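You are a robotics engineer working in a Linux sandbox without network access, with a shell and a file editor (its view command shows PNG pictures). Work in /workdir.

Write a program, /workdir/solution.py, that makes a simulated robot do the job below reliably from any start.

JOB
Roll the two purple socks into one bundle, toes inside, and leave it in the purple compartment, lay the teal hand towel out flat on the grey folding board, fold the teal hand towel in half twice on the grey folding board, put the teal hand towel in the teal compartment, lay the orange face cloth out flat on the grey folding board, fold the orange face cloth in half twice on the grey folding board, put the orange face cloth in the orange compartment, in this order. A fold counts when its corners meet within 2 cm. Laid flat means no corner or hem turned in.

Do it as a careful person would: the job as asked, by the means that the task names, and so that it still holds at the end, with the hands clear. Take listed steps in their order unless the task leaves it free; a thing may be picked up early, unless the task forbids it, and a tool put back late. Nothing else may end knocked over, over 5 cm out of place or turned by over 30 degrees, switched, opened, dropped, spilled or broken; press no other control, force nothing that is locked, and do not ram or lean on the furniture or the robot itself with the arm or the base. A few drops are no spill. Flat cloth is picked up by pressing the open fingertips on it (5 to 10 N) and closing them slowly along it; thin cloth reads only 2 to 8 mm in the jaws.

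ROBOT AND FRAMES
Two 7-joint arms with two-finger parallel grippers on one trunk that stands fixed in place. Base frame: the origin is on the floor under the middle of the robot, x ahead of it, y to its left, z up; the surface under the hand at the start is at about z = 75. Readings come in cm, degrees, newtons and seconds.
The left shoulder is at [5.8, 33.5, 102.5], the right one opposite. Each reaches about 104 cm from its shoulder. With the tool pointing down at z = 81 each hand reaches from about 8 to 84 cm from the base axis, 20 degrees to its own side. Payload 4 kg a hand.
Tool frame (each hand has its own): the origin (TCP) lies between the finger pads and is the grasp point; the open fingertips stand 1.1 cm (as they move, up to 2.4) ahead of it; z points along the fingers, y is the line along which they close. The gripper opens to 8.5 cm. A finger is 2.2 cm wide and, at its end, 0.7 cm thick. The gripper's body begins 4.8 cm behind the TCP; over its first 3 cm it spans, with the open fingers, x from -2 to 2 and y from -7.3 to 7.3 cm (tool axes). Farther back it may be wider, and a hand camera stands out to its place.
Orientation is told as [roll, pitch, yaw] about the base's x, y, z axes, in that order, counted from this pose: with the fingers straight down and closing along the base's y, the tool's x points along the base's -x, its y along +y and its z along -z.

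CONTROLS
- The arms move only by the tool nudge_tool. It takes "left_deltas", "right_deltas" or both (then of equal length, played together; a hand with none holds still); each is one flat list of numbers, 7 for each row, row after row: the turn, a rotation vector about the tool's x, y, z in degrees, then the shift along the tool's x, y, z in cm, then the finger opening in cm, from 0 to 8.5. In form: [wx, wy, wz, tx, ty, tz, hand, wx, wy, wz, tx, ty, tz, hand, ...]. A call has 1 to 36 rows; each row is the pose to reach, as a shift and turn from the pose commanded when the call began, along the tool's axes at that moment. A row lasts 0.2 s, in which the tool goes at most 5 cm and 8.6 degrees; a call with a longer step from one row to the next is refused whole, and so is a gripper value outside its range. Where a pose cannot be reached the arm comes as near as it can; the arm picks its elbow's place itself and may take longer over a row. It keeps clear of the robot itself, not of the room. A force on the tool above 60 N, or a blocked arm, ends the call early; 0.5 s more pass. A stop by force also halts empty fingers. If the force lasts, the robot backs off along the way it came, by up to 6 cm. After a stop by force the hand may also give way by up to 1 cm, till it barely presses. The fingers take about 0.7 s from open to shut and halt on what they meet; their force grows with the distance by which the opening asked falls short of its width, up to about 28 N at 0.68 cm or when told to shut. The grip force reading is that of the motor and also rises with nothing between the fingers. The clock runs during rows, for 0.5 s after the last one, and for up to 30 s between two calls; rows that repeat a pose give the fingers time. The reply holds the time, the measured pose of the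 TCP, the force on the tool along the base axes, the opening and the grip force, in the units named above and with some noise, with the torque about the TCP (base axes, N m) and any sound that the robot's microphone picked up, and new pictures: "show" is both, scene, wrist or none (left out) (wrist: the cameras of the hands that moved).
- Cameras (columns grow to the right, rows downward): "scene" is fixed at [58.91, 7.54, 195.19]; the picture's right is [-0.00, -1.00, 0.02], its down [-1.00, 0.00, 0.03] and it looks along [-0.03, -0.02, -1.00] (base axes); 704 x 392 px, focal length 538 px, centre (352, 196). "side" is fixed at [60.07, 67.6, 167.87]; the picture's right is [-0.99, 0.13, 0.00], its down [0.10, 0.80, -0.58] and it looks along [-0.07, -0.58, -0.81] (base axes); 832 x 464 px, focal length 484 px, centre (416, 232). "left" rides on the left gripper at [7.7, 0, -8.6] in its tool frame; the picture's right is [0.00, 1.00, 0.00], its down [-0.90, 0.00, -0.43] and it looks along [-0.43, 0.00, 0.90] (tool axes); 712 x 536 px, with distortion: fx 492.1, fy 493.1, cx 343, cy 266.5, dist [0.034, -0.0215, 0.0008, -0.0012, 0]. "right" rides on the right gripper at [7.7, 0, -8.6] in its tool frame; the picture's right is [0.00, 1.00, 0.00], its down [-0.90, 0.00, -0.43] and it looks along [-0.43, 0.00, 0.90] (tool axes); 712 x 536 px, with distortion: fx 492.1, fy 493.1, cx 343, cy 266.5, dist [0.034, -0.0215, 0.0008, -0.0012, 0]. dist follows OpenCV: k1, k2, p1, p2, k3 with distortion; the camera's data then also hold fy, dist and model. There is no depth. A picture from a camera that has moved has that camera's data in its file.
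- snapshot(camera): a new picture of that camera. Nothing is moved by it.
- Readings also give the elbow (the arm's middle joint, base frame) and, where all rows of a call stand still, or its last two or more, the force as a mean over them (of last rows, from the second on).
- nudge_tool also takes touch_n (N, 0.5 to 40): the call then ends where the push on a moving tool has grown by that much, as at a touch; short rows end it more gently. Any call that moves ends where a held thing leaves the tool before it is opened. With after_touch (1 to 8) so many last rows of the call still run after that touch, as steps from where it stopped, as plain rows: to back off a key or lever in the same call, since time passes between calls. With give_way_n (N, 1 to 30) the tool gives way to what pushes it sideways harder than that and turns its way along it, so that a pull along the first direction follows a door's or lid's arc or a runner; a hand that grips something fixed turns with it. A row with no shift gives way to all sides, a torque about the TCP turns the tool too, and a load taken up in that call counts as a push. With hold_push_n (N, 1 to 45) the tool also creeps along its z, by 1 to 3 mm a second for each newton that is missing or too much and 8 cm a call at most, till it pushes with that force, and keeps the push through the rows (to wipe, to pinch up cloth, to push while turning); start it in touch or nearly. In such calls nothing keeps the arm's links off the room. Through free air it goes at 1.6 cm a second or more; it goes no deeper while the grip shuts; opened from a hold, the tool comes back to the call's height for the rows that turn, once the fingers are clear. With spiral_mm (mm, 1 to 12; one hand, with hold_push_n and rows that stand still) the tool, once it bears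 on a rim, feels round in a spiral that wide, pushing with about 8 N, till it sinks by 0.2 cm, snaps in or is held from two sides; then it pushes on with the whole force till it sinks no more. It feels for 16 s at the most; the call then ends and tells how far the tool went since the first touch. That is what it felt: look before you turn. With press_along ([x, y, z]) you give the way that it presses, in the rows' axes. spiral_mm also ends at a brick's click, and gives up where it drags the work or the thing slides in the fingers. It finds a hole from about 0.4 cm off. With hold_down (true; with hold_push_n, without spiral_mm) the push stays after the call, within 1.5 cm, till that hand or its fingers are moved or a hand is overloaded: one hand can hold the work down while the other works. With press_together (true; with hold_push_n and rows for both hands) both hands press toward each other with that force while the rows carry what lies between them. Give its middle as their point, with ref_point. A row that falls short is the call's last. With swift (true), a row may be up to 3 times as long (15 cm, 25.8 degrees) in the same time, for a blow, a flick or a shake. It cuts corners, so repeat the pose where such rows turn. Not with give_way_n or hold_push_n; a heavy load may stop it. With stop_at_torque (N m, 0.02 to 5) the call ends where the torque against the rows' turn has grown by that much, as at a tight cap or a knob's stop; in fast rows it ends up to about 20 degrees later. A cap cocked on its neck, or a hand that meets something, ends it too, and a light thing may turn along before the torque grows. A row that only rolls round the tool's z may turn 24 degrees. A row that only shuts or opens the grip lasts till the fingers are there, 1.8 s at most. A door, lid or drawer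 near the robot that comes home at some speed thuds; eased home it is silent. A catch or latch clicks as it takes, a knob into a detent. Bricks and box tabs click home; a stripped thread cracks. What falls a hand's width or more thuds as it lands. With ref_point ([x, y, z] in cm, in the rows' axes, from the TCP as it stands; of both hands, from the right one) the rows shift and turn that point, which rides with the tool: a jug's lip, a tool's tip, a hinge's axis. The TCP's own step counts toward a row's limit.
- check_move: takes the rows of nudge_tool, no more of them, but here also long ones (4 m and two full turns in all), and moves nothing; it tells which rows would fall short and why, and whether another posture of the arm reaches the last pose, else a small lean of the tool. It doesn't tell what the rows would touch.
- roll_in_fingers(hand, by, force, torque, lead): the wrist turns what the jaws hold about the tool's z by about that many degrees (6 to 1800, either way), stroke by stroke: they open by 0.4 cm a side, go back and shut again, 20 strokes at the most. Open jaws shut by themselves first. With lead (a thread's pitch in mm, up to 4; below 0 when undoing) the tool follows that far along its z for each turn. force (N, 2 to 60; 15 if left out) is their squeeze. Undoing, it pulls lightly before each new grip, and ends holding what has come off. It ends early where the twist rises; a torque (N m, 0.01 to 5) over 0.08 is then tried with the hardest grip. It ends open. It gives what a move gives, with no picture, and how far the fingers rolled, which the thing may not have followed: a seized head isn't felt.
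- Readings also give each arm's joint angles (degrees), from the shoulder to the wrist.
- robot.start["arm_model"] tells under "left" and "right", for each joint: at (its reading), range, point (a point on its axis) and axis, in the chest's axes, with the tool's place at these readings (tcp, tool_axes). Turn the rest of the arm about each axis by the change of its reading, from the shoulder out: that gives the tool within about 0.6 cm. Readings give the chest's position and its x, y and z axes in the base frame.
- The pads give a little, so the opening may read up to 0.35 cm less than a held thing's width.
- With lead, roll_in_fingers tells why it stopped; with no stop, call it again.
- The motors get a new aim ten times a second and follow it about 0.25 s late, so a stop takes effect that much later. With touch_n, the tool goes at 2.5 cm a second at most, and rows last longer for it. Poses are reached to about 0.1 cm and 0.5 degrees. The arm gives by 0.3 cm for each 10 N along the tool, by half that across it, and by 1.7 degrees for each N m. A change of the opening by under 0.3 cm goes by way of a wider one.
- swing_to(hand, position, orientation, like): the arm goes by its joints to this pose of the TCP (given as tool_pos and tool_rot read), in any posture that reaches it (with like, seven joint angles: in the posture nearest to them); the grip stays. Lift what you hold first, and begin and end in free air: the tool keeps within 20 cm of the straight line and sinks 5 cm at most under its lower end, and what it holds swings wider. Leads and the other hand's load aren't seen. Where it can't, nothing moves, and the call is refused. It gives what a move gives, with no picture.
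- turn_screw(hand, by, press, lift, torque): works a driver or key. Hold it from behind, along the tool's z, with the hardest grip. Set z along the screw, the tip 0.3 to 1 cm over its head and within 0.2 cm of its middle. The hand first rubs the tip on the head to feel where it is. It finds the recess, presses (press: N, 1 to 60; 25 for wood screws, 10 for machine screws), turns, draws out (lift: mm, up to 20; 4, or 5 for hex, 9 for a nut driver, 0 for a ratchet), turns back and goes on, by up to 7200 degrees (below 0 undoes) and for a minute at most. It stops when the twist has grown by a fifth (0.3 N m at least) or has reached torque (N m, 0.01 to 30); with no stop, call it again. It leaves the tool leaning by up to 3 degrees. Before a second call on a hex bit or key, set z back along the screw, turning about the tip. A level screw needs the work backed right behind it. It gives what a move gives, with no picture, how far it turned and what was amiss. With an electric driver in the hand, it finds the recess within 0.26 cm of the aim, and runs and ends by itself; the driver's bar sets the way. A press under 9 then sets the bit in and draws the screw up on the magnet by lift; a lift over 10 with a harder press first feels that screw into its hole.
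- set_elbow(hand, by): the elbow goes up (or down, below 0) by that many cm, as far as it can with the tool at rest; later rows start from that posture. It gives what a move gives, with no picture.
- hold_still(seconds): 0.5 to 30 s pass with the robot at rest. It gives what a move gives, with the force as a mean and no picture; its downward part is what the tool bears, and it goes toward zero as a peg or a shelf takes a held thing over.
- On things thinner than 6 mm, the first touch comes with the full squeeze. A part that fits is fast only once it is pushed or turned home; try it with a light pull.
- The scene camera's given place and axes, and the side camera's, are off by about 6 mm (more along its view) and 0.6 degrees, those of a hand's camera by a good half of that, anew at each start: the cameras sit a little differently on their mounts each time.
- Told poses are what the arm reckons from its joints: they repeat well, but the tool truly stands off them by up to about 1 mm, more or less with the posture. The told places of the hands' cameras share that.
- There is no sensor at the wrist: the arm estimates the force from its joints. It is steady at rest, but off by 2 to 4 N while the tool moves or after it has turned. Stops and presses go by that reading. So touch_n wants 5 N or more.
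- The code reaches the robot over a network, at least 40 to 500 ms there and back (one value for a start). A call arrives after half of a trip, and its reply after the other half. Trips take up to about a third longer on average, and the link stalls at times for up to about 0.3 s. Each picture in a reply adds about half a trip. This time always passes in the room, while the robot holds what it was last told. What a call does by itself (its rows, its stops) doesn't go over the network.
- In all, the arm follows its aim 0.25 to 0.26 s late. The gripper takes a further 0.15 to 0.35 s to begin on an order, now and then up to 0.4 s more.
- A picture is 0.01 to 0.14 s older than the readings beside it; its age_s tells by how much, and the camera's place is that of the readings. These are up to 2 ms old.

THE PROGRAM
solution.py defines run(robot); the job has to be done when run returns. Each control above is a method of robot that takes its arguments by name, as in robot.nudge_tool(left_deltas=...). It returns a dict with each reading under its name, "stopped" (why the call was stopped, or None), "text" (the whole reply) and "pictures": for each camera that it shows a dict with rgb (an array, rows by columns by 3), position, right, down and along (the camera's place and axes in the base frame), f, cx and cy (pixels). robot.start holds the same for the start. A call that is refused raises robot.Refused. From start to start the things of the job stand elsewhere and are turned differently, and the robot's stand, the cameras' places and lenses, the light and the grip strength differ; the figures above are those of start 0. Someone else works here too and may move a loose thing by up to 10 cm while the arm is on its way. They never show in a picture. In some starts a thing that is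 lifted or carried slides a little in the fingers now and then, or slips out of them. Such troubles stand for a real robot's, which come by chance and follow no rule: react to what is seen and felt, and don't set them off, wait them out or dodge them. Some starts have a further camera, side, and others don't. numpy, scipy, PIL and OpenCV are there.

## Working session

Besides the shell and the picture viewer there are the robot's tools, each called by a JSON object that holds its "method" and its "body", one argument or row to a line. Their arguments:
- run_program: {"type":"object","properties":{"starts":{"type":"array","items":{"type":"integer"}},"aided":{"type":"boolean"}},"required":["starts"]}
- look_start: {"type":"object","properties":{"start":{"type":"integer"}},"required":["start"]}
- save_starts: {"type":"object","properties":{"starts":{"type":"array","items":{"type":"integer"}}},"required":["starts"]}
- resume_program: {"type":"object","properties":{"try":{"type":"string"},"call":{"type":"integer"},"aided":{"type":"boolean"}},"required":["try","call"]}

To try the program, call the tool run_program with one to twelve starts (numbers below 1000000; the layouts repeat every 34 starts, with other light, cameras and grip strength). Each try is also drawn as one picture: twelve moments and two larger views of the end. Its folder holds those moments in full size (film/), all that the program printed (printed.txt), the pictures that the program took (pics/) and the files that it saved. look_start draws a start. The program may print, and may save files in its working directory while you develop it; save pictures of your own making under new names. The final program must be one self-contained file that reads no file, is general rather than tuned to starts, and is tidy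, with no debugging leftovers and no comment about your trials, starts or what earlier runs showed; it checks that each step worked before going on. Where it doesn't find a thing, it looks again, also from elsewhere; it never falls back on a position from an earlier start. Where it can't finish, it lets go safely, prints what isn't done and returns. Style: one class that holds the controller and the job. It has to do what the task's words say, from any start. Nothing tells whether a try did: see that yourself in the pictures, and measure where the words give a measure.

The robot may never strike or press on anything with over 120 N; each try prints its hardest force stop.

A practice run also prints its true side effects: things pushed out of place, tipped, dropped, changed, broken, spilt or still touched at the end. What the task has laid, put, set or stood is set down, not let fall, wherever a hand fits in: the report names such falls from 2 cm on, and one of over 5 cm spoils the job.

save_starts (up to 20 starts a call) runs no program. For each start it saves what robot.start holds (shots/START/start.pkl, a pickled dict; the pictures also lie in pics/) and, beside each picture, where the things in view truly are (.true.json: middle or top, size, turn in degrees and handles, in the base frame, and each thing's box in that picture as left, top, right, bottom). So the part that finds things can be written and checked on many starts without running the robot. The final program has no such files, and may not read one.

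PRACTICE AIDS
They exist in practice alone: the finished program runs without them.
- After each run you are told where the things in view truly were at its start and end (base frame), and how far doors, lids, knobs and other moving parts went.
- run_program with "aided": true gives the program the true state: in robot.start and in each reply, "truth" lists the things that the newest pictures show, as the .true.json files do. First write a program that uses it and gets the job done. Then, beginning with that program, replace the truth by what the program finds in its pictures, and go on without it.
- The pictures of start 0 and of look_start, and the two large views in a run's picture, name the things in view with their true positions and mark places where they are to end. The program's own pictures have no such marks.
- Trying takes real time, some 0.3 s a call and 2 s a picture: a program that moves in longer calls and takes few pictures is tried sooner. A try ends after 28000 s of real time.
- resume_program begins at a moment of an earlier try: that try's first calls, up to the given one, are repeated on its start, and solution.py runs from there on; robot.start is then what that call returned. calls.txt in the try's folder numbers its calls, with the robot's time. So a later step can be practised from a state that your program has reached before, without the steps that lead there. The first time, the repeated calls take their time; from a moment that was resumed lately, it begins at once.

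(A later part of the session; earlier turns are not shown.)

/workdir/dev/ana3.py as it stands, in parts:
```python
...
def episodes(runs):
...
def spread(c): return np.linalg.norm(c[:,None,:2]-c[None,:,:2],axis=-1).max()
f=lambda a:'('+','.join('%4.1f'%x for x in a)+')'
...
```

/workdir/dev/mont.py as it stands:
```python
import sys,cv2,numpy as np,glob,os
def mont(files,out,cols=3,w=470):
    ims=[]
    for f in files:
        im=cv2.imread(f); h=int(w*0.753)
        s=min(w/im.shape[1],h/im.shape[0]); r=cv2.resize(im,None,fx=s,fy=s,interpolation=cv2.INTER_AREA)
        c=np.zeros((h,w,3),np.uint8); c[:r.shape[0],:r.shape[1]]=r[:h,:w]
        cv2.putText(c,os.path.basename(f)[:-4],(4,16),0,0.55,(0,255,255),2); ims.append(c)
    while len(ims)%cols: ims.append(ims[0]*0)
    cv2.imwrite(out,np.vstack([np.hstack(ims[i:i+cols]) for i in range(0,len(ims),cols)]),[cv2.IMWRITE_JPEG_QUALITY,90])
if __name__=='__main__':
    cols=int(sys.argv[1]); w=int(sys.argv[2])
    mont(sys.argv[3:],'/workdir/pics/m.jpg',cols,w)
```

```bash
cd /workdir/runs; for d in 012_start*; do echo $d $(tail -2 $d/log.txt | tr '\n' ' ' | cut -c1-160); done; cd ../dev; cat > ana6.py <<'E'
import sys,json,glob,numpy as np
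from ana3 import episodes,spread,f
mode=sys.argv[1]; rows=[]
for d,E in episodes(sys.argv[2:]):
    P=E[1]['P']; name=d[-2:]+E[0]['what'][0]+'%03d'%E[0]['k']; b=E[0]['c']   # order: near right, far right, far left, near left
    T=[x for x in E if x['stage']==mode]; tag=lambda t:[x for x in T if x['tag']==t]
    if mode=='f1' and tag('put') and tag('look'):
        g,p,l,ax=tag('pinched')[0],tag('put')[0],tag('look')[0],tag('axes')[0]; W=P['first']
        for h,a,n in(('left',2,3),('right',1,0)):
            t1=np.array(p['tips'][h])*[1,1,0]
            rows.append((W['cant'],W['finish'],W['height'],name+h[0],'t%2.0f'%np.degrees(np.arcsin(ax['axes'][h][0])),'o%.2f %.2f'%(g['opening'][h],p['opening'][h]),'z%.1f'%p['c'][a][2],'end'+f(l['c'][a]-t1),'base moved'+f((l['c'][n]-b[n])[:2]),'err',' '.join(f((x['c'][a]-x['c'][n])[:2]) for x in tag('look')),'p%d s%.1f'%(P['push'],P['spot'])))
    if mode=='f2' and tag('put') and tag('look'):
        g,p,l=tag('pinched')[0],tag('put')[0],tag('look')[0]; W=P['second']; b=E[E.index(T[0])-1]['c']; t1=np.array(p['tips']['left'])*[1,1,0]
        rows.append((W['cant'],W['finish'],W['depth'],W['aside'],name,'o%.2f'%p['opening']['left'],'L'+f((b[2]-b[3])[:2]),'R'+f((b[1]-b[0])[:2]),'tip %.1f'%(t1-b[3])[1],' | '.join(''.join(f((x['c'][j]-b[3])[:2]) for j in (3,2,1,0))+' z%.1f %.1f'%(x['c'][1][2],x['c'][0][2])+' =%.1f'%spread(x['c']) if x['tag']=='look' else 'S'+f(list(x['strokes'].values())[0][1][:2])+'p%d s%.1f'%(P['push'],P['spot']) for x in T if x['tag'] in('look','stroke'))))
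    if mode=='stow':
        for i,x in enumerate(T):
            if x['tag']!='before': continue
            S=[]
            for y in T[i+1:]:
                if y['tag']=='before': break
                S.append(y)
            t={y['tag']:y for y in S}; W=x['W']; h='right' if W['kind']=='spine' else 'left'
            if 'after' not in t: rows.append((W['kind'],x['to'],name[2],'-',name,'unfinished',list(t))); continue
            rel=lambda c:''.join(f((c[j]-c[3])[:2]) for j in (2,1,0))
            rows.append((W['kind'],x['to'],name[2],W['mode'] if x['to']=='bin' else 'bin' if x['floor'] else 'brd',name,'d%.1f c%2d t%2d a%2d h%.1f'%(W['depth'],W['cant'],W['tilt'],W['aside'],W['height']),'o%.1f %.1f'%(t['pinched']['opening'][h],t['put']['opening'][h]),rel(x['c']),'%.1f'%spread(x['c']),'> %.1f >'%spread(t['pinched']['c']),'%.1f >'%spread(t['put']['c']),rel(t['after']['c']),'%.1f'%spread(t['after']['c'])))
for r in sorted(rows,key=lambda r:str(r[:4])): print(*r)
E
python ana6.py f1 012; python ana6.py f2 012;  python ana6.py stow 012
```

```text
012_start54 [850.3 2809 #275] . nudge 7 l [ 6.2 19.4 7.9] F [-1 -2 -1] o3.00 j 1,67,-21,33,7,78,76 7 r [ 7.3 -17.9 8.2] F [ 1 1 -3] o3.00 j 0,65,-22,37,8,73,81 [850.
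012_start55 <run_path>.GaveUp: practice time limit
012_start56 [867.2 3030 #310] TRUE after d96 [[-14.4, 9.7, 0.8], [-12.9, 8.6, 0.3], [-12.7, 7.3, 0.4], [-14.0, 9.1, 2.5]] open 0.26 top 4.0 [867.2 3030 #310] END
012_start57 [855.6 3225 #280] TRUE oblique d89 [[-14.8, 12.3, 0.3], [-14.3, 11.8, 2.3], [-15.0, 13.3, 1.6], [-14.5, 13.5, 0.8]] open 0.29 top 3.2 [855.6 3225 #280] END
012_start58 [897.9 3348 #325] TRUE oblique d93 [[-16.6, 19.3, 2.2], [-15.8, 20.7, 1.0], [-14.9, 20.1, 0.8], [-15.6, 20.2, 0.4]] open 0.28 top 3.1 [897.9 3348 #325] END
012_start59 [851.4 3221 #277] TRUE after d72 [[-12.4, 17.6, 3.5], [-11.7, 15.7, 4.7], [-12.8, 16.7, 0.6], [-11.7, 17.9, 1.6]] open 0.27 top 4.7 [851.4 3221 #277] END
012_start60 [869.9 2790 #303] PACKET board [ 1.8 0.7 0.2 -0.8 0.2 -16.7] spread 17.45 [869.9 2791 #303] END
012_start61 <run_path>.GaveUp: the orange cloth could not be picked up
012_start62 <run_path>.GaveUp: practice time limit
012_start63 <run_path>.GaveUp: practice time limit
012_start64 <run_path>.GaveUp: practice time limit
012_start65 <run_path>.GaveUp: the orange cloth could not be picked up
22 none 1.5 58t008l t10 o0.25 0.25 z2.4 end(-0.3, 1.8, 1.1) base moved(-0.1,-0.1) err ( 2.1, 1.2) ( 0.0, 0.0) p2 s3.5
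22 none 1.5 58t008r t10 o0.40 0.40 z1.6 end(-2.6,-1.3, 1.9) base moved(-0.3, 0.0) err (-0.4, 1.0) (-0.4, 1.0) p2 s3.5
22 none 2.0 58t046l t12 o0.51 0.47 z2.5 end(-2.4, 1.6, 1.1) base moved( 0.0, 0.1) err (-0.1, 0.7) (-0.1, 0.8) p4 s3.5
22 none 2.0 58t046r t12 o0.44 0.40 z2.1 end(-2.9,-1.1, 2.2) base moved( 0.2,-0.1) err (-1.0, 1.3) (-0.0, 0.9) p4 s3.5
22 none 2.0 59t045l t13 o0.36 0.31 z1.8 end(-1.5, 1.3, 1.9) base moved( 0.1, 0.2) err ( 0.5, 0.4) p4 s3.5
22 none 2.0 59t045r t14 o0.60 0.55 z1.9 end(-2.9,-1.6, 2.2) base moved(-0.1,-0.2) err (-0.6, 0.9) p4 s3.5
22 pat 1.5 55t007l t13 o0.28 0.28 z2.3 end(-0.4, 1.7, 1.1) base moved(-0.1, 0.0) err ( 1.6, 0.8) ( 1.6, 0.9) ( 1.5, 0.8) p4 s1.7
22 pat 1.5 55t007r t24 o0.60 0.37 z2.6 end(-2.4,-1.4, 1.5) base moved(-0.5,-0.2) err (-0.1, 0.9) (-0.1, 0.9) (-0.1, 0.9) p4 s1.7
22 pat 2.0 56o068l t24 o0.28 0.28 z4.0 end(-2.6, 1.3, 0.6) base moved(-0.1, 0.0) err (-0.2, 1.3) (-0.2, 1.3) p2 s3.5
22 pat 2.0 56o068r t25 o0.64 0.56 z2.2 end(-2.9,-1.8, 2.3) base moved(-0.4,-0.3) err (-1.0, 0.4) (-0.5, 0.4) p2 s3.5
22 pat 2.0 57o078l t25 o0.27 0.23 z2.9 end(-2.3, 0.7, 1.1) base moved(-0.3,-0.2) err ( 0.2, 0.6) ( 0.2, 0.6) p4 s1.7
22 pat 2.0 57o078r t24 o0.36 0.32 z3.0 end(-2.8,-1.7, 0.8) base moved( 0.5,-0.4) err (-0.9, 0.3) (-0.4, 0.1) p4 s1.7
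22 pat 2.0 64t013l t11 o0.36 0.28 z2.0 end(-1.4, 2.2, 1.0) base moved(-0.4, 0.4) err ( 0.9, 1.4) ( 0.1, 0.8) p2 s3.5
22 pat 2.0 64t013r t12 o0.72 0.60 z2.8 end(-1.9,-1.4, 1.2) base moved(-0.1, 0.0) err ( 0.2, 1.3) ( 0.2, 1.3) p2 s3.5
4 none 1.5 55t047l t 2 o0.48 0.37 z2.0 end(-2.0, 1.7, 1.1) base moved(-0.2, 0.0) err ( 0.2, 1.0) p4 s3.5
4 none 1.5 55t047r t 4 o0.69 0.64 z1.5 end(-2.3,-1.6, 2.3) base moved( 0.0, 0.0) err ( 0.2, 0.8) p4 s3.5
4 none 1.5 62t038l t 3 o0.55 0.27 z2.9 end(-1.4, 1.4, 1.3) base moved( 0.0, 0.0) err ( 0.9, 0.5) ( 0.3, 0.7) p2 s3.5
4 none 1.5 62t038r t 4 o0.51 0.51 z1.2 end(-3.0,-1.4, 1.9) base moved(-0.1,-0.1) err (-0.8, 1.0) ( 0.2, 0.9) p2 s3.5
4 none 1.5 63t022l t 3 o0.23 0.23 z2.5 end(-0.5, 1.2, 1.1) base moved(-0.6,-0.2) err ( 2.1, 0.5) ( 1.1, 0.1) ( 0.7, 0.3) p2 s1.7
4 none 1.5 63t022r t 3 o0.40 0.36 z2.5 end(-1.0,-1.1, 1.3) base moved(-0.3, 0.0) err ( 1.0, 0.8) ( 0.3, 1.1) ( 0.3, 1.1) p2 s1.7
4 none 2.0 56o007l t 2 o0.32 0.28 z1.7 end(-3.4, 1.7, 1.4) base moved( 0.4, 0.4) err (-1.6, 0.3) (-1.2, 0.3) (-0.4,-0.1) p2 s3.5
4 none 2.0 56o007r t 4 o0.80 0.60 z1.5 end(-3.8,-1.3, 1.7) base moved(-0.6,-0.2) err (-1.6, 0.8) (-1.4, 1.0) ( 0.5, 0.0) p2 s3.5
4 pat 2.0 57o023l t 3 o0.32 0.27 z4.0 end(-2.3, 1.5, 0.9) base moved( 0.2, 0.2) err (-0.2, 0.6) (-0.2, 0.6) p2 s1.7
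4 pat 2.0 57o023r t 3 o0.80 0.27 z2.5 end(-3.9,-0.8, 1.6) base moved(-0.6,-0.2) err (-1.4, 1.4) (-0.9, 0.8) p2 s1.7
4 pat 2.0 65o010l t 4 o0.52 0.28 z2.4 end(-2.7, 1.4, 1.8) base moved(-0.6, 0.4) err (-0.3, 0.8) p4 s3.5
4 pat 2.0 65o010r t 2 o0.48 0.48 z1.8 end(-2.2,-1.1, 2.3) base moved( 0.0, 0.0) err (-0.2, 1.4) p4 s3.5
4 sweep 1.5 59t013l t 3 o0.60 0.31 z2.6 end(-2.5, 1.4, 0.9) base moved(-0.2, 0.0) err (-0.0, 0.8) (-0.0, 0.8) p2 s3.5
4 sweep 1.5 59t013r t 3 o0.41 0.41 z1.1 end(-2.8,-1.1, 2.5) base moved( 0.0, 0.0) err (-0.6, 1.4) ( 0.3, 0.4) p2 s3.5
4 sweep 1.5 62t007l t 3 o0.23 0.23 z2.4 end(-0.8, 1.2, 1.0) base moved(-0.1, 0.0) err ( 1.4, 0.4) ( 0.4, 0.3) p2 s3.5
4 sweep 1.5 62t007r t 3 o0.51 0.51 z1.1 end(-2.2,-1.5, 2.5) base moved( 0.0, 0.0) err (-0.4, 1.0) (-0.4, 1.0) p2 s3.5
4 sweep 2.0 58t081l t 3 o0.65 0.40 z3.1 end(-1.1, 1.3, 0.8) base moved(-0.1,-0.1) err ( 0.9, 0.7) ( 0.6, 0.1) ( 0.6, 0.1) p4 s3.5
4 sweep 2.0 58t081r t 3 o0.29 0.25 z2.1 end(-0.8,-1.3, 1.6) base moved(-0.1, 0.0) err ( 1.4, 1.0) ( 1.3, 0.9) ( 0.3, 0.9) p4 s3.5
4 sweep 2.0 60t072l t 4 o0.28 0.24 z2.5 end(-1.1, 2.0,-0.0) base moved(-0.1, 0.0) err ( 1.7, 0.7) ( 1.7, 0.7) ( 1.7, 0.7) p2 s3.5
4 sweep 2.0 60t072r t 3 o0.52 0.52 z2.1 end(-3.9,-2.0, 0.4) base moved( 0.1,-0.1) err (-1.1, 0.5) (-1.0, 0.4) (-1.0, 0.4) p2 s3.5
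4 sweep 2.0 61o009l t 6 o0.53 0.49 z1.6 end(-2.8, 0.7, 1.5) base moved( 0.1, 0.1) err (-0.6, 0.3) (-0.3,-0.2) p2 s1.7
4 sweep 2.0 61o009r t 1 o0.57 0.53 z2.4 end(-3.1,-2.2, 1.1) base moved( 0.8,-0.5) err (-2.2, 1.2) (-0.5, 0.4) p2 s1.7
35 none 3.0 2.5 56o007 o1.12 L(-0.4,-0.1) R( 0.5, 0.0) tip -2.0 ( 0.0, 0.0)(-0.4, 0.2)( 0.1, 0.4)(-1.2,-0.8) z1.9 2.5 =1.8
35 none 3.0 2.5 59t013 o0.60 L(-0.0, 0.8) R( 0.3, 0.4) tip -1.9 ( 0.0, 0.1)(-0.5, 0.4)(-0.3, 0.8)(-1.1,-1.8) z1.3 2.0 =2.7 | S( 0.5, 0.8)p2 s3.5 | ( 0.0, 0.1)(-0.5, 0.4)(-0.2, 1.0)(-0.8,-1.2) z1.3 2.0 =2.3
35 none 3.0 4.5 60t072 o0.28 L( 1.7, 0.7) R(-1.0, 0.4) tip -2.0 (-0.1, 0.0)( 1.7, 0.7)( 0.1,-0.8)( 0.1,-16.7) z-0.1 1.1 =17.5
35 none 3.6 2.5 56o068 o0.69 L(-0.2, 1.3) R(-0.5, 0.4) tip -2.0 ( 0.0, 0.1)(-0.2, 1.5)(-0.9, 0.9)(-0.0, 0.3) z1.3 2.7 =1.4
35 none 3.6 2.5 58t008 o0.68 L( 0.0, 0.0) R(-0.4, 1.0) tip -2.6 ( 0.0, 0.1)( 0.0, 0.2)(-0.7, 0.5)(-0.1, 0.3) z1.1 2.0 =0.8
35 none 3.6 2.5 63t022 o0.63 L( 0.7, 0.3) R( 0.3, 1.1) tip -2.5 ( 0.0, 0.0)( 0.7, 0.4)( 1.0, 0.3)(-0.4, 0.0) z1.5 1.4 =1.4
35 none 3.6 2.5 65o010 o0.48 L(-0.3, 0.8) R(-0.2, 1.4) tip -2.3 (-0.1, 0.1)( 0.0, 1.9)(-0.1,-0.2)(-0.4,-1.3) z1.6 2.1 =3.2 | S( 0.2, 1.8)p4 s3.5 | (-0.1, 0.1)( 0.0, 1.9)(-0.1,-0.1)(-0.5,-1.2) z1.6 2.1 =3.1
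35 pat 3.6 4.5 57o078 o1.20 L( 0.2, 0.6) R(-0.4, 0.1) tip -2.1 ( 0.0, 0.0)( 0.2, 0.7)(-0.2, 0.4)( 0.5,-1.7) z1.5 2.3 =2.4 | S(-0.0, 1.0)p4 s1.7 | ( 0.0, 0.0)( 0.3, 1.2)(-0.2, 1.0)( 0.5,-0.5) z1.6 2.3 =1.7
8 pat 3.0 2.5 58t046 o0.51 L(-0.1, 0.8) R(-0.0, 0.9) tip -2.0 ( 0.0, 0.1)(-0.1, 0.8)(-0.6, 0.5)(-0.4,-0.8) z1.1 2.2 =1.6
8 pat 3.0 4.5 59t045 o0.60 L( 0.5, 0.4) R(-0.6, 0.9) tip -2.0 ( 0.0, 0.0)( 0.2, 0.5)(-0.4, 1.0)( 0.3,-0.2) z1.8 2.8 =1.4
8 pat 3.6 4.5 58t081 o0.65 L( 0.6, 0.1) R( 0.3, 0.9) tip -2.8 (-0.2, 0.0)( 0.5, 0.1)( 0.2, 1.4)(-0.7, 0.4) z1.2 2.1 =1.5 | S( 0.4,-0.8)p4 s3.5 | (-0.2, 0.0)( 0.5,-0.1)(-0.4, 0.5)(-1.2,-0.9) z1.1 2.1 =1.9
8 pat 3.6 4.5 61o009 o0.61 L(-0.3,-0.2) R(-0.5, 0.4) tip -1.4 ( 0.0, 0.0)(-0.6,-0.3)(-0.7, 2.4)(-0.3, 0.5) z1.0 2.1 =2.7 | S( 0.2,-1.6)p2 s1.7 | ( 0.0, 0.0)(-0.7,-0.4)(-0.9, 1.2)(-0.8,-1.8) z1.7 2.3 =3.0
8 sweep 3.0 2.5 55t007 o0.60 L( 1.5, 0.8) R(-0.1, 0.9) tip -1.7 ( 0.1, 0.0)( 1.5, 0.9)( 0.7, 1.1)( 1.0, 0.6) z1.5 2.8 =1.7
8 sweep 3.0 2.5 55t047 o0.64 L( 0.2, 1.0) R( 0.2, 0.8) tip -2.2 ( 0.0, 0.1)( 0.0, 1.0)(-0.9, 0.6)(-0.3,-0.9) z1.0 2.3 =1.9 | S( 0.6, 0.7)p4 s3.5 | ( 0.0, 0.1)( 0.1, 1.1)(-0.9, 0.7)( 0.4, 0.0) z0.9 2.4 =1.5
8 sweep 3.0 4.5 62t038 o0.43 L( 0.3, 0.7) R( 0.2, 0.9) tip -1.8 ( 0.0, 0.0)( 0.3, 0.8)( 0.0, 1.6)( 0.3, 0.5) z1.1 1.9 =1.6
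8 sweep 3.0 4.5 64t013 o0.44 L( 0.1, 0.8) R( 0.2, 1.3) tip -1.7 ( 0.0, 0.0)( 0.1, 0.9)(-0.3, 0.4)(-1.0,-0.6) z1.6 1.8 =1.9 | S( 0.7, 0.6)p2 s3.5 | ( 0.0, 0.0)( 0.1, 0.9)(-0.3, 0.5)(-0.2, 0.1) z1.5 2.0 =0.9
8 sweep 3.6 4.5 57o023 o0.63 L(-0.2, 0.6) R(-0.9, 0.8) tip -2.8 ( 0.0, 0.0)(-0.2, 0.7)(-0.4, 1.8)( 0.2, 0.7) z1.8 2.1 =1.8 | S( 0.0,-0.9)p2 s1.7 | ( 0.0, 0.1)(-0.2, 0.7)(-0.6, 1.1)(-0.1,-0.4) z1.9 2.1 =1.6
8 sweep 3.6 4.5 62t007 o0.62 L( 0.4, 0.3) R(-0.4, 1.0) tip -2.6 ( 0.0, 0.1)( 0.4, 0.3)(-0.4, 0.6)( 0.2, 0.5) z1.4 2.1 =0.9
A board o brd 57o023 d4.4 c 7 t 0 a-2 h1.6 o1.9 1.4 ( 0.5, 0.5)(-1.6,-0.6)(-1.0,-1.9) 2.8 > 1.9 > 2.6 > ( 0.9, 1.9)(-1.1, 1.0)(-0.6,-0.7) 3.0
A board t brd 58t046 d3.2 c 7 t 0 a 0 h2.4 o1.6 1.0 (-0.6, 2.2)( 1.9, 1.8)( 0.6, 0.2) 2.6 > 2.1 > 2.4 > ( 0.2, 4.0)( 1.9, 3.7)( 0.9, 2.7) 4.2
A board t brd 64t013 d3.2 c14 t 0 a 0 h2.4 o1.5 1.1 (-0.4, 1.4)( 1.3, 0.6)(-1.3,-2.0) 3.7 > 2.7 > 2.8 > ( 0.2, 1.5)( 2.0, 1.2)(-0.2,-0.5) 2.8
E board o brd 56o007 d3.2 c 7 t 0 a-2 h1.6 o0.8 0.6 ( 0.9, 1.0)( 2.0, 1.8)( 1.4, 1.3) 2.7 > 3.6 > 3.2 > ( 2.6, 1.7)( 1.5, 1.8)( 1.5, 1.8) 3.1
E board o brd 56o068 d3.2 c 7 t15 a 0 h2.4 o1.3 1.1 ( 2.2, 0.9)(-0.7, 1.6)( 0.2, 0.6) 3.0 > 2.6 > 2.5 > (-0.2, 1.3)(-1.7, 2.4)(-1.3, 1.8) 2.9
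E board t brd 55t007 d4.4 c14 t15 a-2 h1.6 o1.4 1.3 (-0.8, 0.2)(-2.7,-0.4)(-2.8,-2.0) 3.4 > 2.7 > 7.9 > (-0.5, 8.3)(-1.5, 7.5)(-2.8, 7.9) 8.4
E board t brd 58t008 d3.2 c14 t15 a 0 h2.4 o1.0 0.9 ( 0.5,-1.7)( 0.4,-2.0)( 0.2,-2.9) 2.9 > 3.0 > 6.7 > (-6.5, 1.0)(-6.9, 4.0)(-7.0, 4.7) 8.5
end board o brd 61o009 d3.2 c 7 t 0 a-2 h1.6 o0.6 0.6 ( 0.9, 2.2)( 0.2, 2.6)(-0.4, 1.0) 2.6 > 2.4 > 3.5 > ( 1.6, 1.8)( 0.0, 1.1)(-0.9,-0.1) 3.1
end board t brd 59t045 d4.4 c 7 t 0 a-2 h1.6 o1.0 0.9 ( 1.9, 1.2)( 1.4, 0.0)( 2.6,-1.4) 3.0 > 2.0 > 2.4 > ( 1.1, 1.2)( 0.4, 0.9)( 1.1,-1.0) 2.2
spine bin o hang 56o007 d4.4 c14 t 0 a 0 h1.6 o1.1 1.0 (-0.4, 0.2)( 0.1, 0.4)(-1.2,-0.8) 1.8 > 1.1 > 2.6 > ( 0.4, 1.4)( 1.2, 2.3)( 1.1, 1.8) 2.6
spine bin o hang 56o068 d3.2 c14 t15 a 0 h2.4 o0.9 0.8 (-0.2, 1.4)(-0.9, 0.8)(-0.0, 0.2) 1.4 > 1.9 > 2.1 > ( 0.7, 1.1)(-1.1, 1.6)( 0.8, 1.1) 2.0
spine bin o hang 61o009 d3.2 c 7 t 0 a 0 h2.4 o0.8 0.8 ( 1.6, 1.8)( 0.0, 1.1)(-0.9,-0.1) 3.1 > 2.8 > 3.4 > ( 1.9, 1.3)( 1.4, 3.2)( 1.1, 3.0) 3.5
spine bin o hang 65o010 d4.4 c14 t15 a-2 h2.4 o1.4 1.3 ( 0.1, 1.8)( 0.0,-0.2)(-0.4,-1.3) 3.1 > 2.8 > 3.5 > (-0.2, 3.5)( 0.6, 2.4)(-0.2, 0.4) 3.5
spine bin o wall 56o007 d3.2 c 7 t15 a 0 h1.6 o1.0 0.9 ( 2.6, 1.7)( 1.5, 1.8)( 1.5, 1.8) 3.1 > 3.2 > 3.3 > ( 1.7, 1.8)( 2.4, 2.2)( 2.3, 2.3) 3.2
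spine bin o wall 57o023 d4.4 c14 t15 a-2 h2.4 o1.1 1.0 (-0.2, 0.6)(-0.6, 1.0)(-0.1,-0.5) 1.6 > 1.7 > 1.7 > ( 0.0, 0.2)(-1.0,-0.2)(-0.5,-1.6) 1.9
spine bin o wall 57o023 d4.4 c14 t15 a-2 h2.4 o1.8 1.6 ( 0.9, 1.9)(-1.1, 1.0)(-0.6,-0.7) 3.0 > 4.0 > 4.1 > ( 0.8, 1.1)(-0.9,-0.2)(-0.9,-2.3) 3.8
spine bin o wall 61o009 d4.4 c 7 t 0 a 0 h1.6 o1.4 1.3 (-0.7,-0.4)(-0.9, 1.2)(-0.8,-1.8) 3.0 > 2.7 > 2.6 > ( 0.7, 0.3)( 0.5, 2.1)(-0.2, 0.1) 2.2
spine bin t hang 55t047 d3.2 c14 t15 a-2 h2.4 o1.1 1.0 ( 0.1, 1.0)(-0.9, 0.6)( 0.4,-0.1) 1.5 > 1.4 > 3.7 > (-1.2, 3.5)(-0.6, 3.6)(-2.2, 1.1) 3.7
spine bin t hang 58t008 d4.4 c 7 t 0 a-2 h2.4 o1.6 1.4 ( 0.0, 0.1)(-0.7, 0.4)(-0.1, 0.2) 0.8 > 0.9 > 2.2 > ( 1.3,-1.3)( 1.0,-1.3)( 1.4,-1.6) 2.1
spine bin t hang 59t045 d3.2 c14 t15 a 0 h2.4 o1.0 0.9 ( 0.2, 0.5)(-0.4, 1.0)( 0.3,-0.2) 1.4 > 1.3 > 1.9 > ( 1.1, 1.0)( 0.7, 0.1)( 0.8,-0.9) 1.9
spine bin t hang 64t013 d4.4 c 7 t 0 a 0 h1.6 o1.4 1.3 ( 0.1, 0.9)(-0.3, 0.5)(-0.2, 0.1) 0.9 > 1.4 > 2.1 > ( 0.1, 0.2)( 0.4,-0.8)(-0.3,-1.8) 2.0
spine bin t hang 64t013 d3.2 c 7 t15 a-2 h2.4 o0.4 0.4 ( 0.2, 1.5)( 2.0, 1.2)(-0.2,-0.5) 2.8 > 2.9 > 12.7 > ( 0.8, 0.7)( 3.3,-4.3)(-2.0,-11.8) 12.8
spine bin t wall 55t007 d4.4 c 7 t15 a 0 h1.6 o1.4 1.3 ( 1.4, 0.9)( 0.6, 1.1)( 0.9, 0.6) 1.7 > 1.6 > 3.2 > ( 3.1, 0.8)( 2.2, 0.3)( 2.5,-0.3) 3.2
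spine bin t wall 58t046 d4.4 c 7 t 0 a 0 h2.4 o1.3 1.3 (-0.1, 0.7)(-0.6, 0.4)(-0.4,-0.9) 1.6 > 2.1 > 1.9 > (-0.5, 0.8)( 0.9, 0.5)(-0.1,-1.0) 1.8
spine bin t wall 59t013 d3.2 c 7 t 0 a 0 h2.4 o1.1 1.0 (-0.5, 0.3)(-0.2, 0.9)(-0.8,-1.3) 2.3 > 2.7 > 4.2 > (-2.0,-0.7)(-0.9, 0.2)(-2.7,-3.2) 4.2
spine bin t wall 62t007 d3.2 c 7 t15 a-2 h1.6 o0.9 0.9 ( 0.4, 0.2)(-0.4, 0.5)( 0.2, 0.4) 0.9 > 1.2 > 4.9 > (-1.0,-3.4)(-1.7,-3.8)(-1.4,-4.7) 4.9
spine bin t wall 62t038 d4.4 c 7 t 0 a 0 h1.6 o1.2 1.1 ( 0.3, 0.8)( 0.0, 1.6)( 0.3, 0.5) 1.6 > 1.9 > 3.3 > ( 1.9, 1.7)( 2.4, 2.2)( 2.2, 1.2) 3.3
spine bin t wall 63t022 d4.4 c 7 t15 a 0 h2.4 o1.4 1.2 ( 0.7, 0.4)( 1.0, 0.3)(-0.4, 0.0) 1.4 > 1.8 > 4.4 > (-1.0,-2.7)( 0.1,-3.2)(-1.8,-4.0) 4.4
spine board o - 61o009 unfinished []
spine board o - 65o010 unfinished []
spine board o bin 56o007 d3.2 c14 t15 a-2 h2.4 o1.0 0.9 ( 0.4, 1.4)( 1.2, 2.3)( 1.1, 1.8) 2.6 > 2.1 > 2.7 > ( 0.9, 1.0)( 2.0, 1.8)( 1.4, 1.3) 2.7
spine board o bin 56o007 d3.2 c 7 t15 a 0 h2.4 o0.8 0.8 ( 1.7, 1.8)( 2.4, 2.2)( 2.3, 2.3) 3.2 > 3.3 > 3.8 > ( 2.0, 1.0)( 3.3, 1.8)( 2.1, 0.7) 3.8
spine board o bin 56o068 d4.4 c 7 t15 a-2 h1.6 o1.2 1.1 ( 0.7, 1.1)(-1.1, 1.6)( 0.8, 1.1) 2.0 > 2.0 > 3.0 > ( 2.2, 0.9)(-0.7, 1.6)( 0.2, 0.6) 3.0
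spine board o bin 57o023 d3.2 c14 t15 a-2 h1.6 o0.8 0.8 ( 0.0, 0.2)(-1.0,-0.2)(-0.5,-1.6) 1.9 > 2.7 > 3.5 > ( 0.5, 0.5)(-1.6,-0.6)(-1.0,-1.9) 2.8
spine board o bin 57o023 d3.2 c14 t 0 a 0 h2.4 o1.3 1.1 ( 0.8, 1.1)(-0.9,-0.2)(-0.9,-2.3) 3.8 > 4.1 > 4.1 > ( 0.6, 0.9)(-1.9,-0.4)(-2.6,-2.2) 4.5
spine board o bin 61o009 d4.4 c14 t15 a 0 h1.6 o0.9 0.9 ( 0.7, 0.3)( 0.5, 2.1)(-0.2, 0.1) 2.2 > 2.2 > 2.5 > ( 0.9, 2.2)( 0.2, 2.6)(-0.4, 1.0) 2.6
spine board t bin 55t007 d4.4 c 7 t15 a 0 h2.4 o1.4 1.3 ( 3.1, 0.8)( 2.2, 0.3)( 2.5,-0.3) 3.2 > 3.2 > 3.5 > (-0.8, 0.2)(-2.7,-0.4)(-2.8,-2.0) 3.4
spine board t bin 55t047 d3.2 c 7 t15 a 0 h2.4 o0.7 0.4 (-1.2, 3.5)(-0.6, 3.6)(-2.2, 1.1) 3.7 > 3.6 > 11.2 > (-0.7, 0.9)( 1.4, 3.2)(-7.4,-3.8) 11.2
spine board t bin 58t008 d4.4 c14 t15 a 0 h1.6 o1.2 1.2 ( 1.3,-1.3)( 1.0,-1.3)( 1.4,-1.6) 2.1 > 2.5 > 3.0 > ( 0.5,-1.7)( 0.4,-2.0)( 0.2,-2.9) 2.9
spine board t bin 58t046 d4.4 c 7 t15 a 0 h1.6 o1.5 1.4 (-0.5, 0.8)( 0.9, 0.5)(-0.1,-1.0) 1.8 > 1.9 > 2.6 > (-0.6, 2.2)( 1.9, 1.8)( 0.6, 0.2) 2.6
spine board t bin 59t013 d4.4 c 7 t15 a 0 h2.4 o1.0 0.9 (-2.0,-0.7)(-0.9, 0.2)(-2.7,-3.2) 4.2 > 4.4 > 7.3 > (-3.3,-1.6)(-2.8,-0.9)(-5.1,-5.3) 7.3
spine board t bin 59t045 d3.2 c14 t15 a-2 h1.6 o1.0 0.9 ( 1.1, 1.0)( 0.7, 0.1)( 0.8,-0.9) 1.9 > 2.4 > 2.9 > ( 1.9, 1.2)( 1.4, 0.0)( 2.6,-1.4) 3.0
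spine board t bin 62t007 d4.4 c 7 t15 a 0 h2.4 o1.1 1.0 (-1.0,-3.4)(-1.7,-3.8)(-1.4,-4.7) 4.9 > 4.9 > 5.3 > (-0.6, 5.3)(-1.8, 4.3)(-1.9, 3.6) 5.3
spine board t bin 62t038 d3.2 c14 t 0 a 0 h2.4 o1.0 0.9 ( 1.9, 1.7)( 2.4, 2.2)( 2.2, 1.2) 3.3 > 3.3 > 5.4 > ( 3.4, 1.2)( 5.0, 1.9)( 2.6, 0.3) 5.4
spine board t bin 63t022 d3.2 c 7 t 0 a-2 h2.4 o0.8 0.8 (-1.0,-2.7)( 0.1,-3.2)(-1.8,-4.0) 4.4 > 4.5 > 4.9 > ( 0.3, 5.0)( 0.4, 3.7)(-1.0, 2.3) 5.0
spine board t bin 64t013 d3.2 c 7 t15 a 0 h2.4 o0.6 0.6 ( 0.1, 0.2)( 0.4,-0.8)(-0.3,-1.8) 2.0 > 2.0 > 3.7 > (-0.4, 1.4)( 1.3, 0.6)(-1.3,-2.0) 3.7
spine board t bin 64t013 d4.4 c 7 t15 a-2 h2.4 o1.4 1.2 ( 0.8, 0.7)( 3.3,-4.3)(-2.0,-11.8) 12.8 > 13.0 > 9.3 > ( 0.7, 0.4)( 3.2, 8.7)(-2.2, 1.5) 9.3
```

```bash
cd /workdir/dev; grep -n " o[0-9.]* " ../runs/012_start60/log.txt | python -c "
import sys,re
for l in sys.stdin:
    if 'hold_push_n,show' in l or 'touch' in l: print(re.sub(r' j [-\d,]+','',l.strip())[:150])
" | awk 'NR>1' | head -24; python mont.py 4 390 $(ls ../runs/012_start*/d*oblique.png | head -12); cp ../pics/m.jpg ../pics/m2.jpg; python sheet2.py 195 8 ../runs/012_start60
```

```text
27:[ 60.7  154 #17]  . nudge hold_push_n,show 13 l [-0.1  9.9  2.6] F [4 2 8] o0.28 13 r [  7.  -10.1   2.7] F [ 4 -1  7] o0.24
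35:[ 85.2  303 #23]  . nudge hold_push_n,show 13 l [ 0.5 28.7  2. ] F [2 2 9] o0.60
47:[115.6  422 #31]  . nudge hold_push_n,show 13 l [-4.5 17.4  1.8] F [2 0 7] o0.56 13 r [ -1.6 -10.4   1.8] F [ 4 -3  7] o0.44
50:[122.9  453 #34]  . nudge touch_n 21 l [ 3.4 16.1 38.1] F [ 0 -4  1] o0.28 21 r [  3.6 -16.4  38.1] F [ 2  2 -1] o0.40
62:[139.6  503 #40]  . nudge hold_push_n,show 13 l [ 1.1 14.9  1.9] F [0 2 6] o0.60 13 r [  3.1 -18.2   1.8] F [ 1 -1  7] o0.40
65:[146.0  530 #43]  . nudge touch_n 9 l [ 3.9 17.7 31.6] F [ 0 -2  1] o0.60 9 r [  4.  -17.9  31.7] F [0 2 0] o0.40
77:[162.3  583 #49]  . nudge hold_push_n,show 13 l [-4.8 20.8  1.7] F [1 0 4] o0.00 13 r [  1.9 -14.5   1.7] F [1 0 7] o0.40
88:[177.7  622 #55]  . nudge hold_push_n,show 13 l [-5.4 17.7  1.8] F [2 0 8] o0.48 13 r [  1.6 -14.    1.7] F [1 0 8] o0.36
91:[184.3  648 #58]  . nudge touch_n 10 l [ 3.9 17.4 31.6] F [ 0 -3 -1] o0.40 10 r [  4.1 -18.1  31.5] F [0 3 0] o0.36
103:[200.8  695 #64]  . nudge hold_push_n,show 13 l [ 2.2 21.   1.6] F [3 1 7] o0.40 13 r [  5.9 -14.7   1.8] F [2 2 7] o0.44
106:[207.1  719 #67]  . nudge touch_n 5 l [ 4.1 18.5 31.6] F [ 2 -2  1] o0.40 5 r [  4.  -19.   31.6] F [0 3 0] o0.44
117:[223.0  764 #73]  . nudge hold_push_n,show 13 l [ 4.8 18.   1.6] F [2 0 6] o0.00 13 r [  5.5 -18.4   1.6] F [2 0 6] o0.48
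126:[235.9  804 #78]  . nudge hold_push_n,show 13 l [ 4.4 18.1  1.6] F [3 1 5] o0.00 13 r [  5.2 -18.    1.7] F [2 1 7] o0.48
136:[249.3  854 #83]  . nudge hold_push_n,show 13 l [-14.3  18.5   1.9] F [0 0 2] o0.00 13 r [-13.3 -18.    1.8] F [-2  0  7] o0.00
146:[264.0  892 #89]  . nudge hold_push_n,show 13 l [ 3.  18.6  1.7] F [3 0 6] o0.08 13 r [  5.4 -17.5   1.5] F [2 1 8] o0.44
155:[277.1  925 #94]  . nudge hold_push_n,show 13 l [ 2.9 18.5  1.7] F [1 0 4] o0.00 13 r [  5.2 -17.5   1.8] F [4 1 6] o0.44
165:[290.6  960 #99]  . nudge hold_push_n,show 13 l [-15.6  18.3   2. ] F [1 0 3] o0.00 13 r [-13.2 -18.    1.7] F [-1  0  8] o0.40
176:[305.4  996 #105]  . nudge hold_push_n,show 13 l [ 3.6 18.3  1.7] F [2 0 4] o0.00 13 r [  5.3 -17.4   1.7] F [ 3 -1  8] o0.40
187:[320.1 1031 #111]  . nudge hold_push_n,show 13 l [-13.9  15.9   1.9] F [0 1 2] o0.00 13 r [-12.8 -18.    2.1] F [0 0 8] o0.40
198:[334.9 1067 #117]  . nudge hold_push_n,show 13 l [ 3.8 15.7  2. ] F [2 0 2] o0.00 13 r [  5.2 -17.4   1.8] F [3 0 6] o0.44
210:[356.5 1125 #124]  . nudge hold_push_n,show 13 r [  4.7 -15.8   1.6] F [2 0 7] o0.40
221:[389.2 1259 #131]  . nudge hold_push_n,show 13 l [ 1.3 12.4  2. ] F [0 2 7] o0.68 13 r [ -1.8 -15.6   1.5] F [ 1 -2  7] o0.88
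224:[396.2 1295 #134]  . nudge touch_n 15 l [ 4.  16.7 31.6] F [ 0 -1 -2] o0.48 15 r [  4.  -16.9  31.6] F [ 1  2 -1] o0.84
236:[412.5 1350 #140]  . nudge hold_push_n,show 13 l [-4.1 20.2  1.6] F [3 0 7] o0.72 13 r [ -4.2 -13.9   1.6] F [2 0 7] o0.28
```

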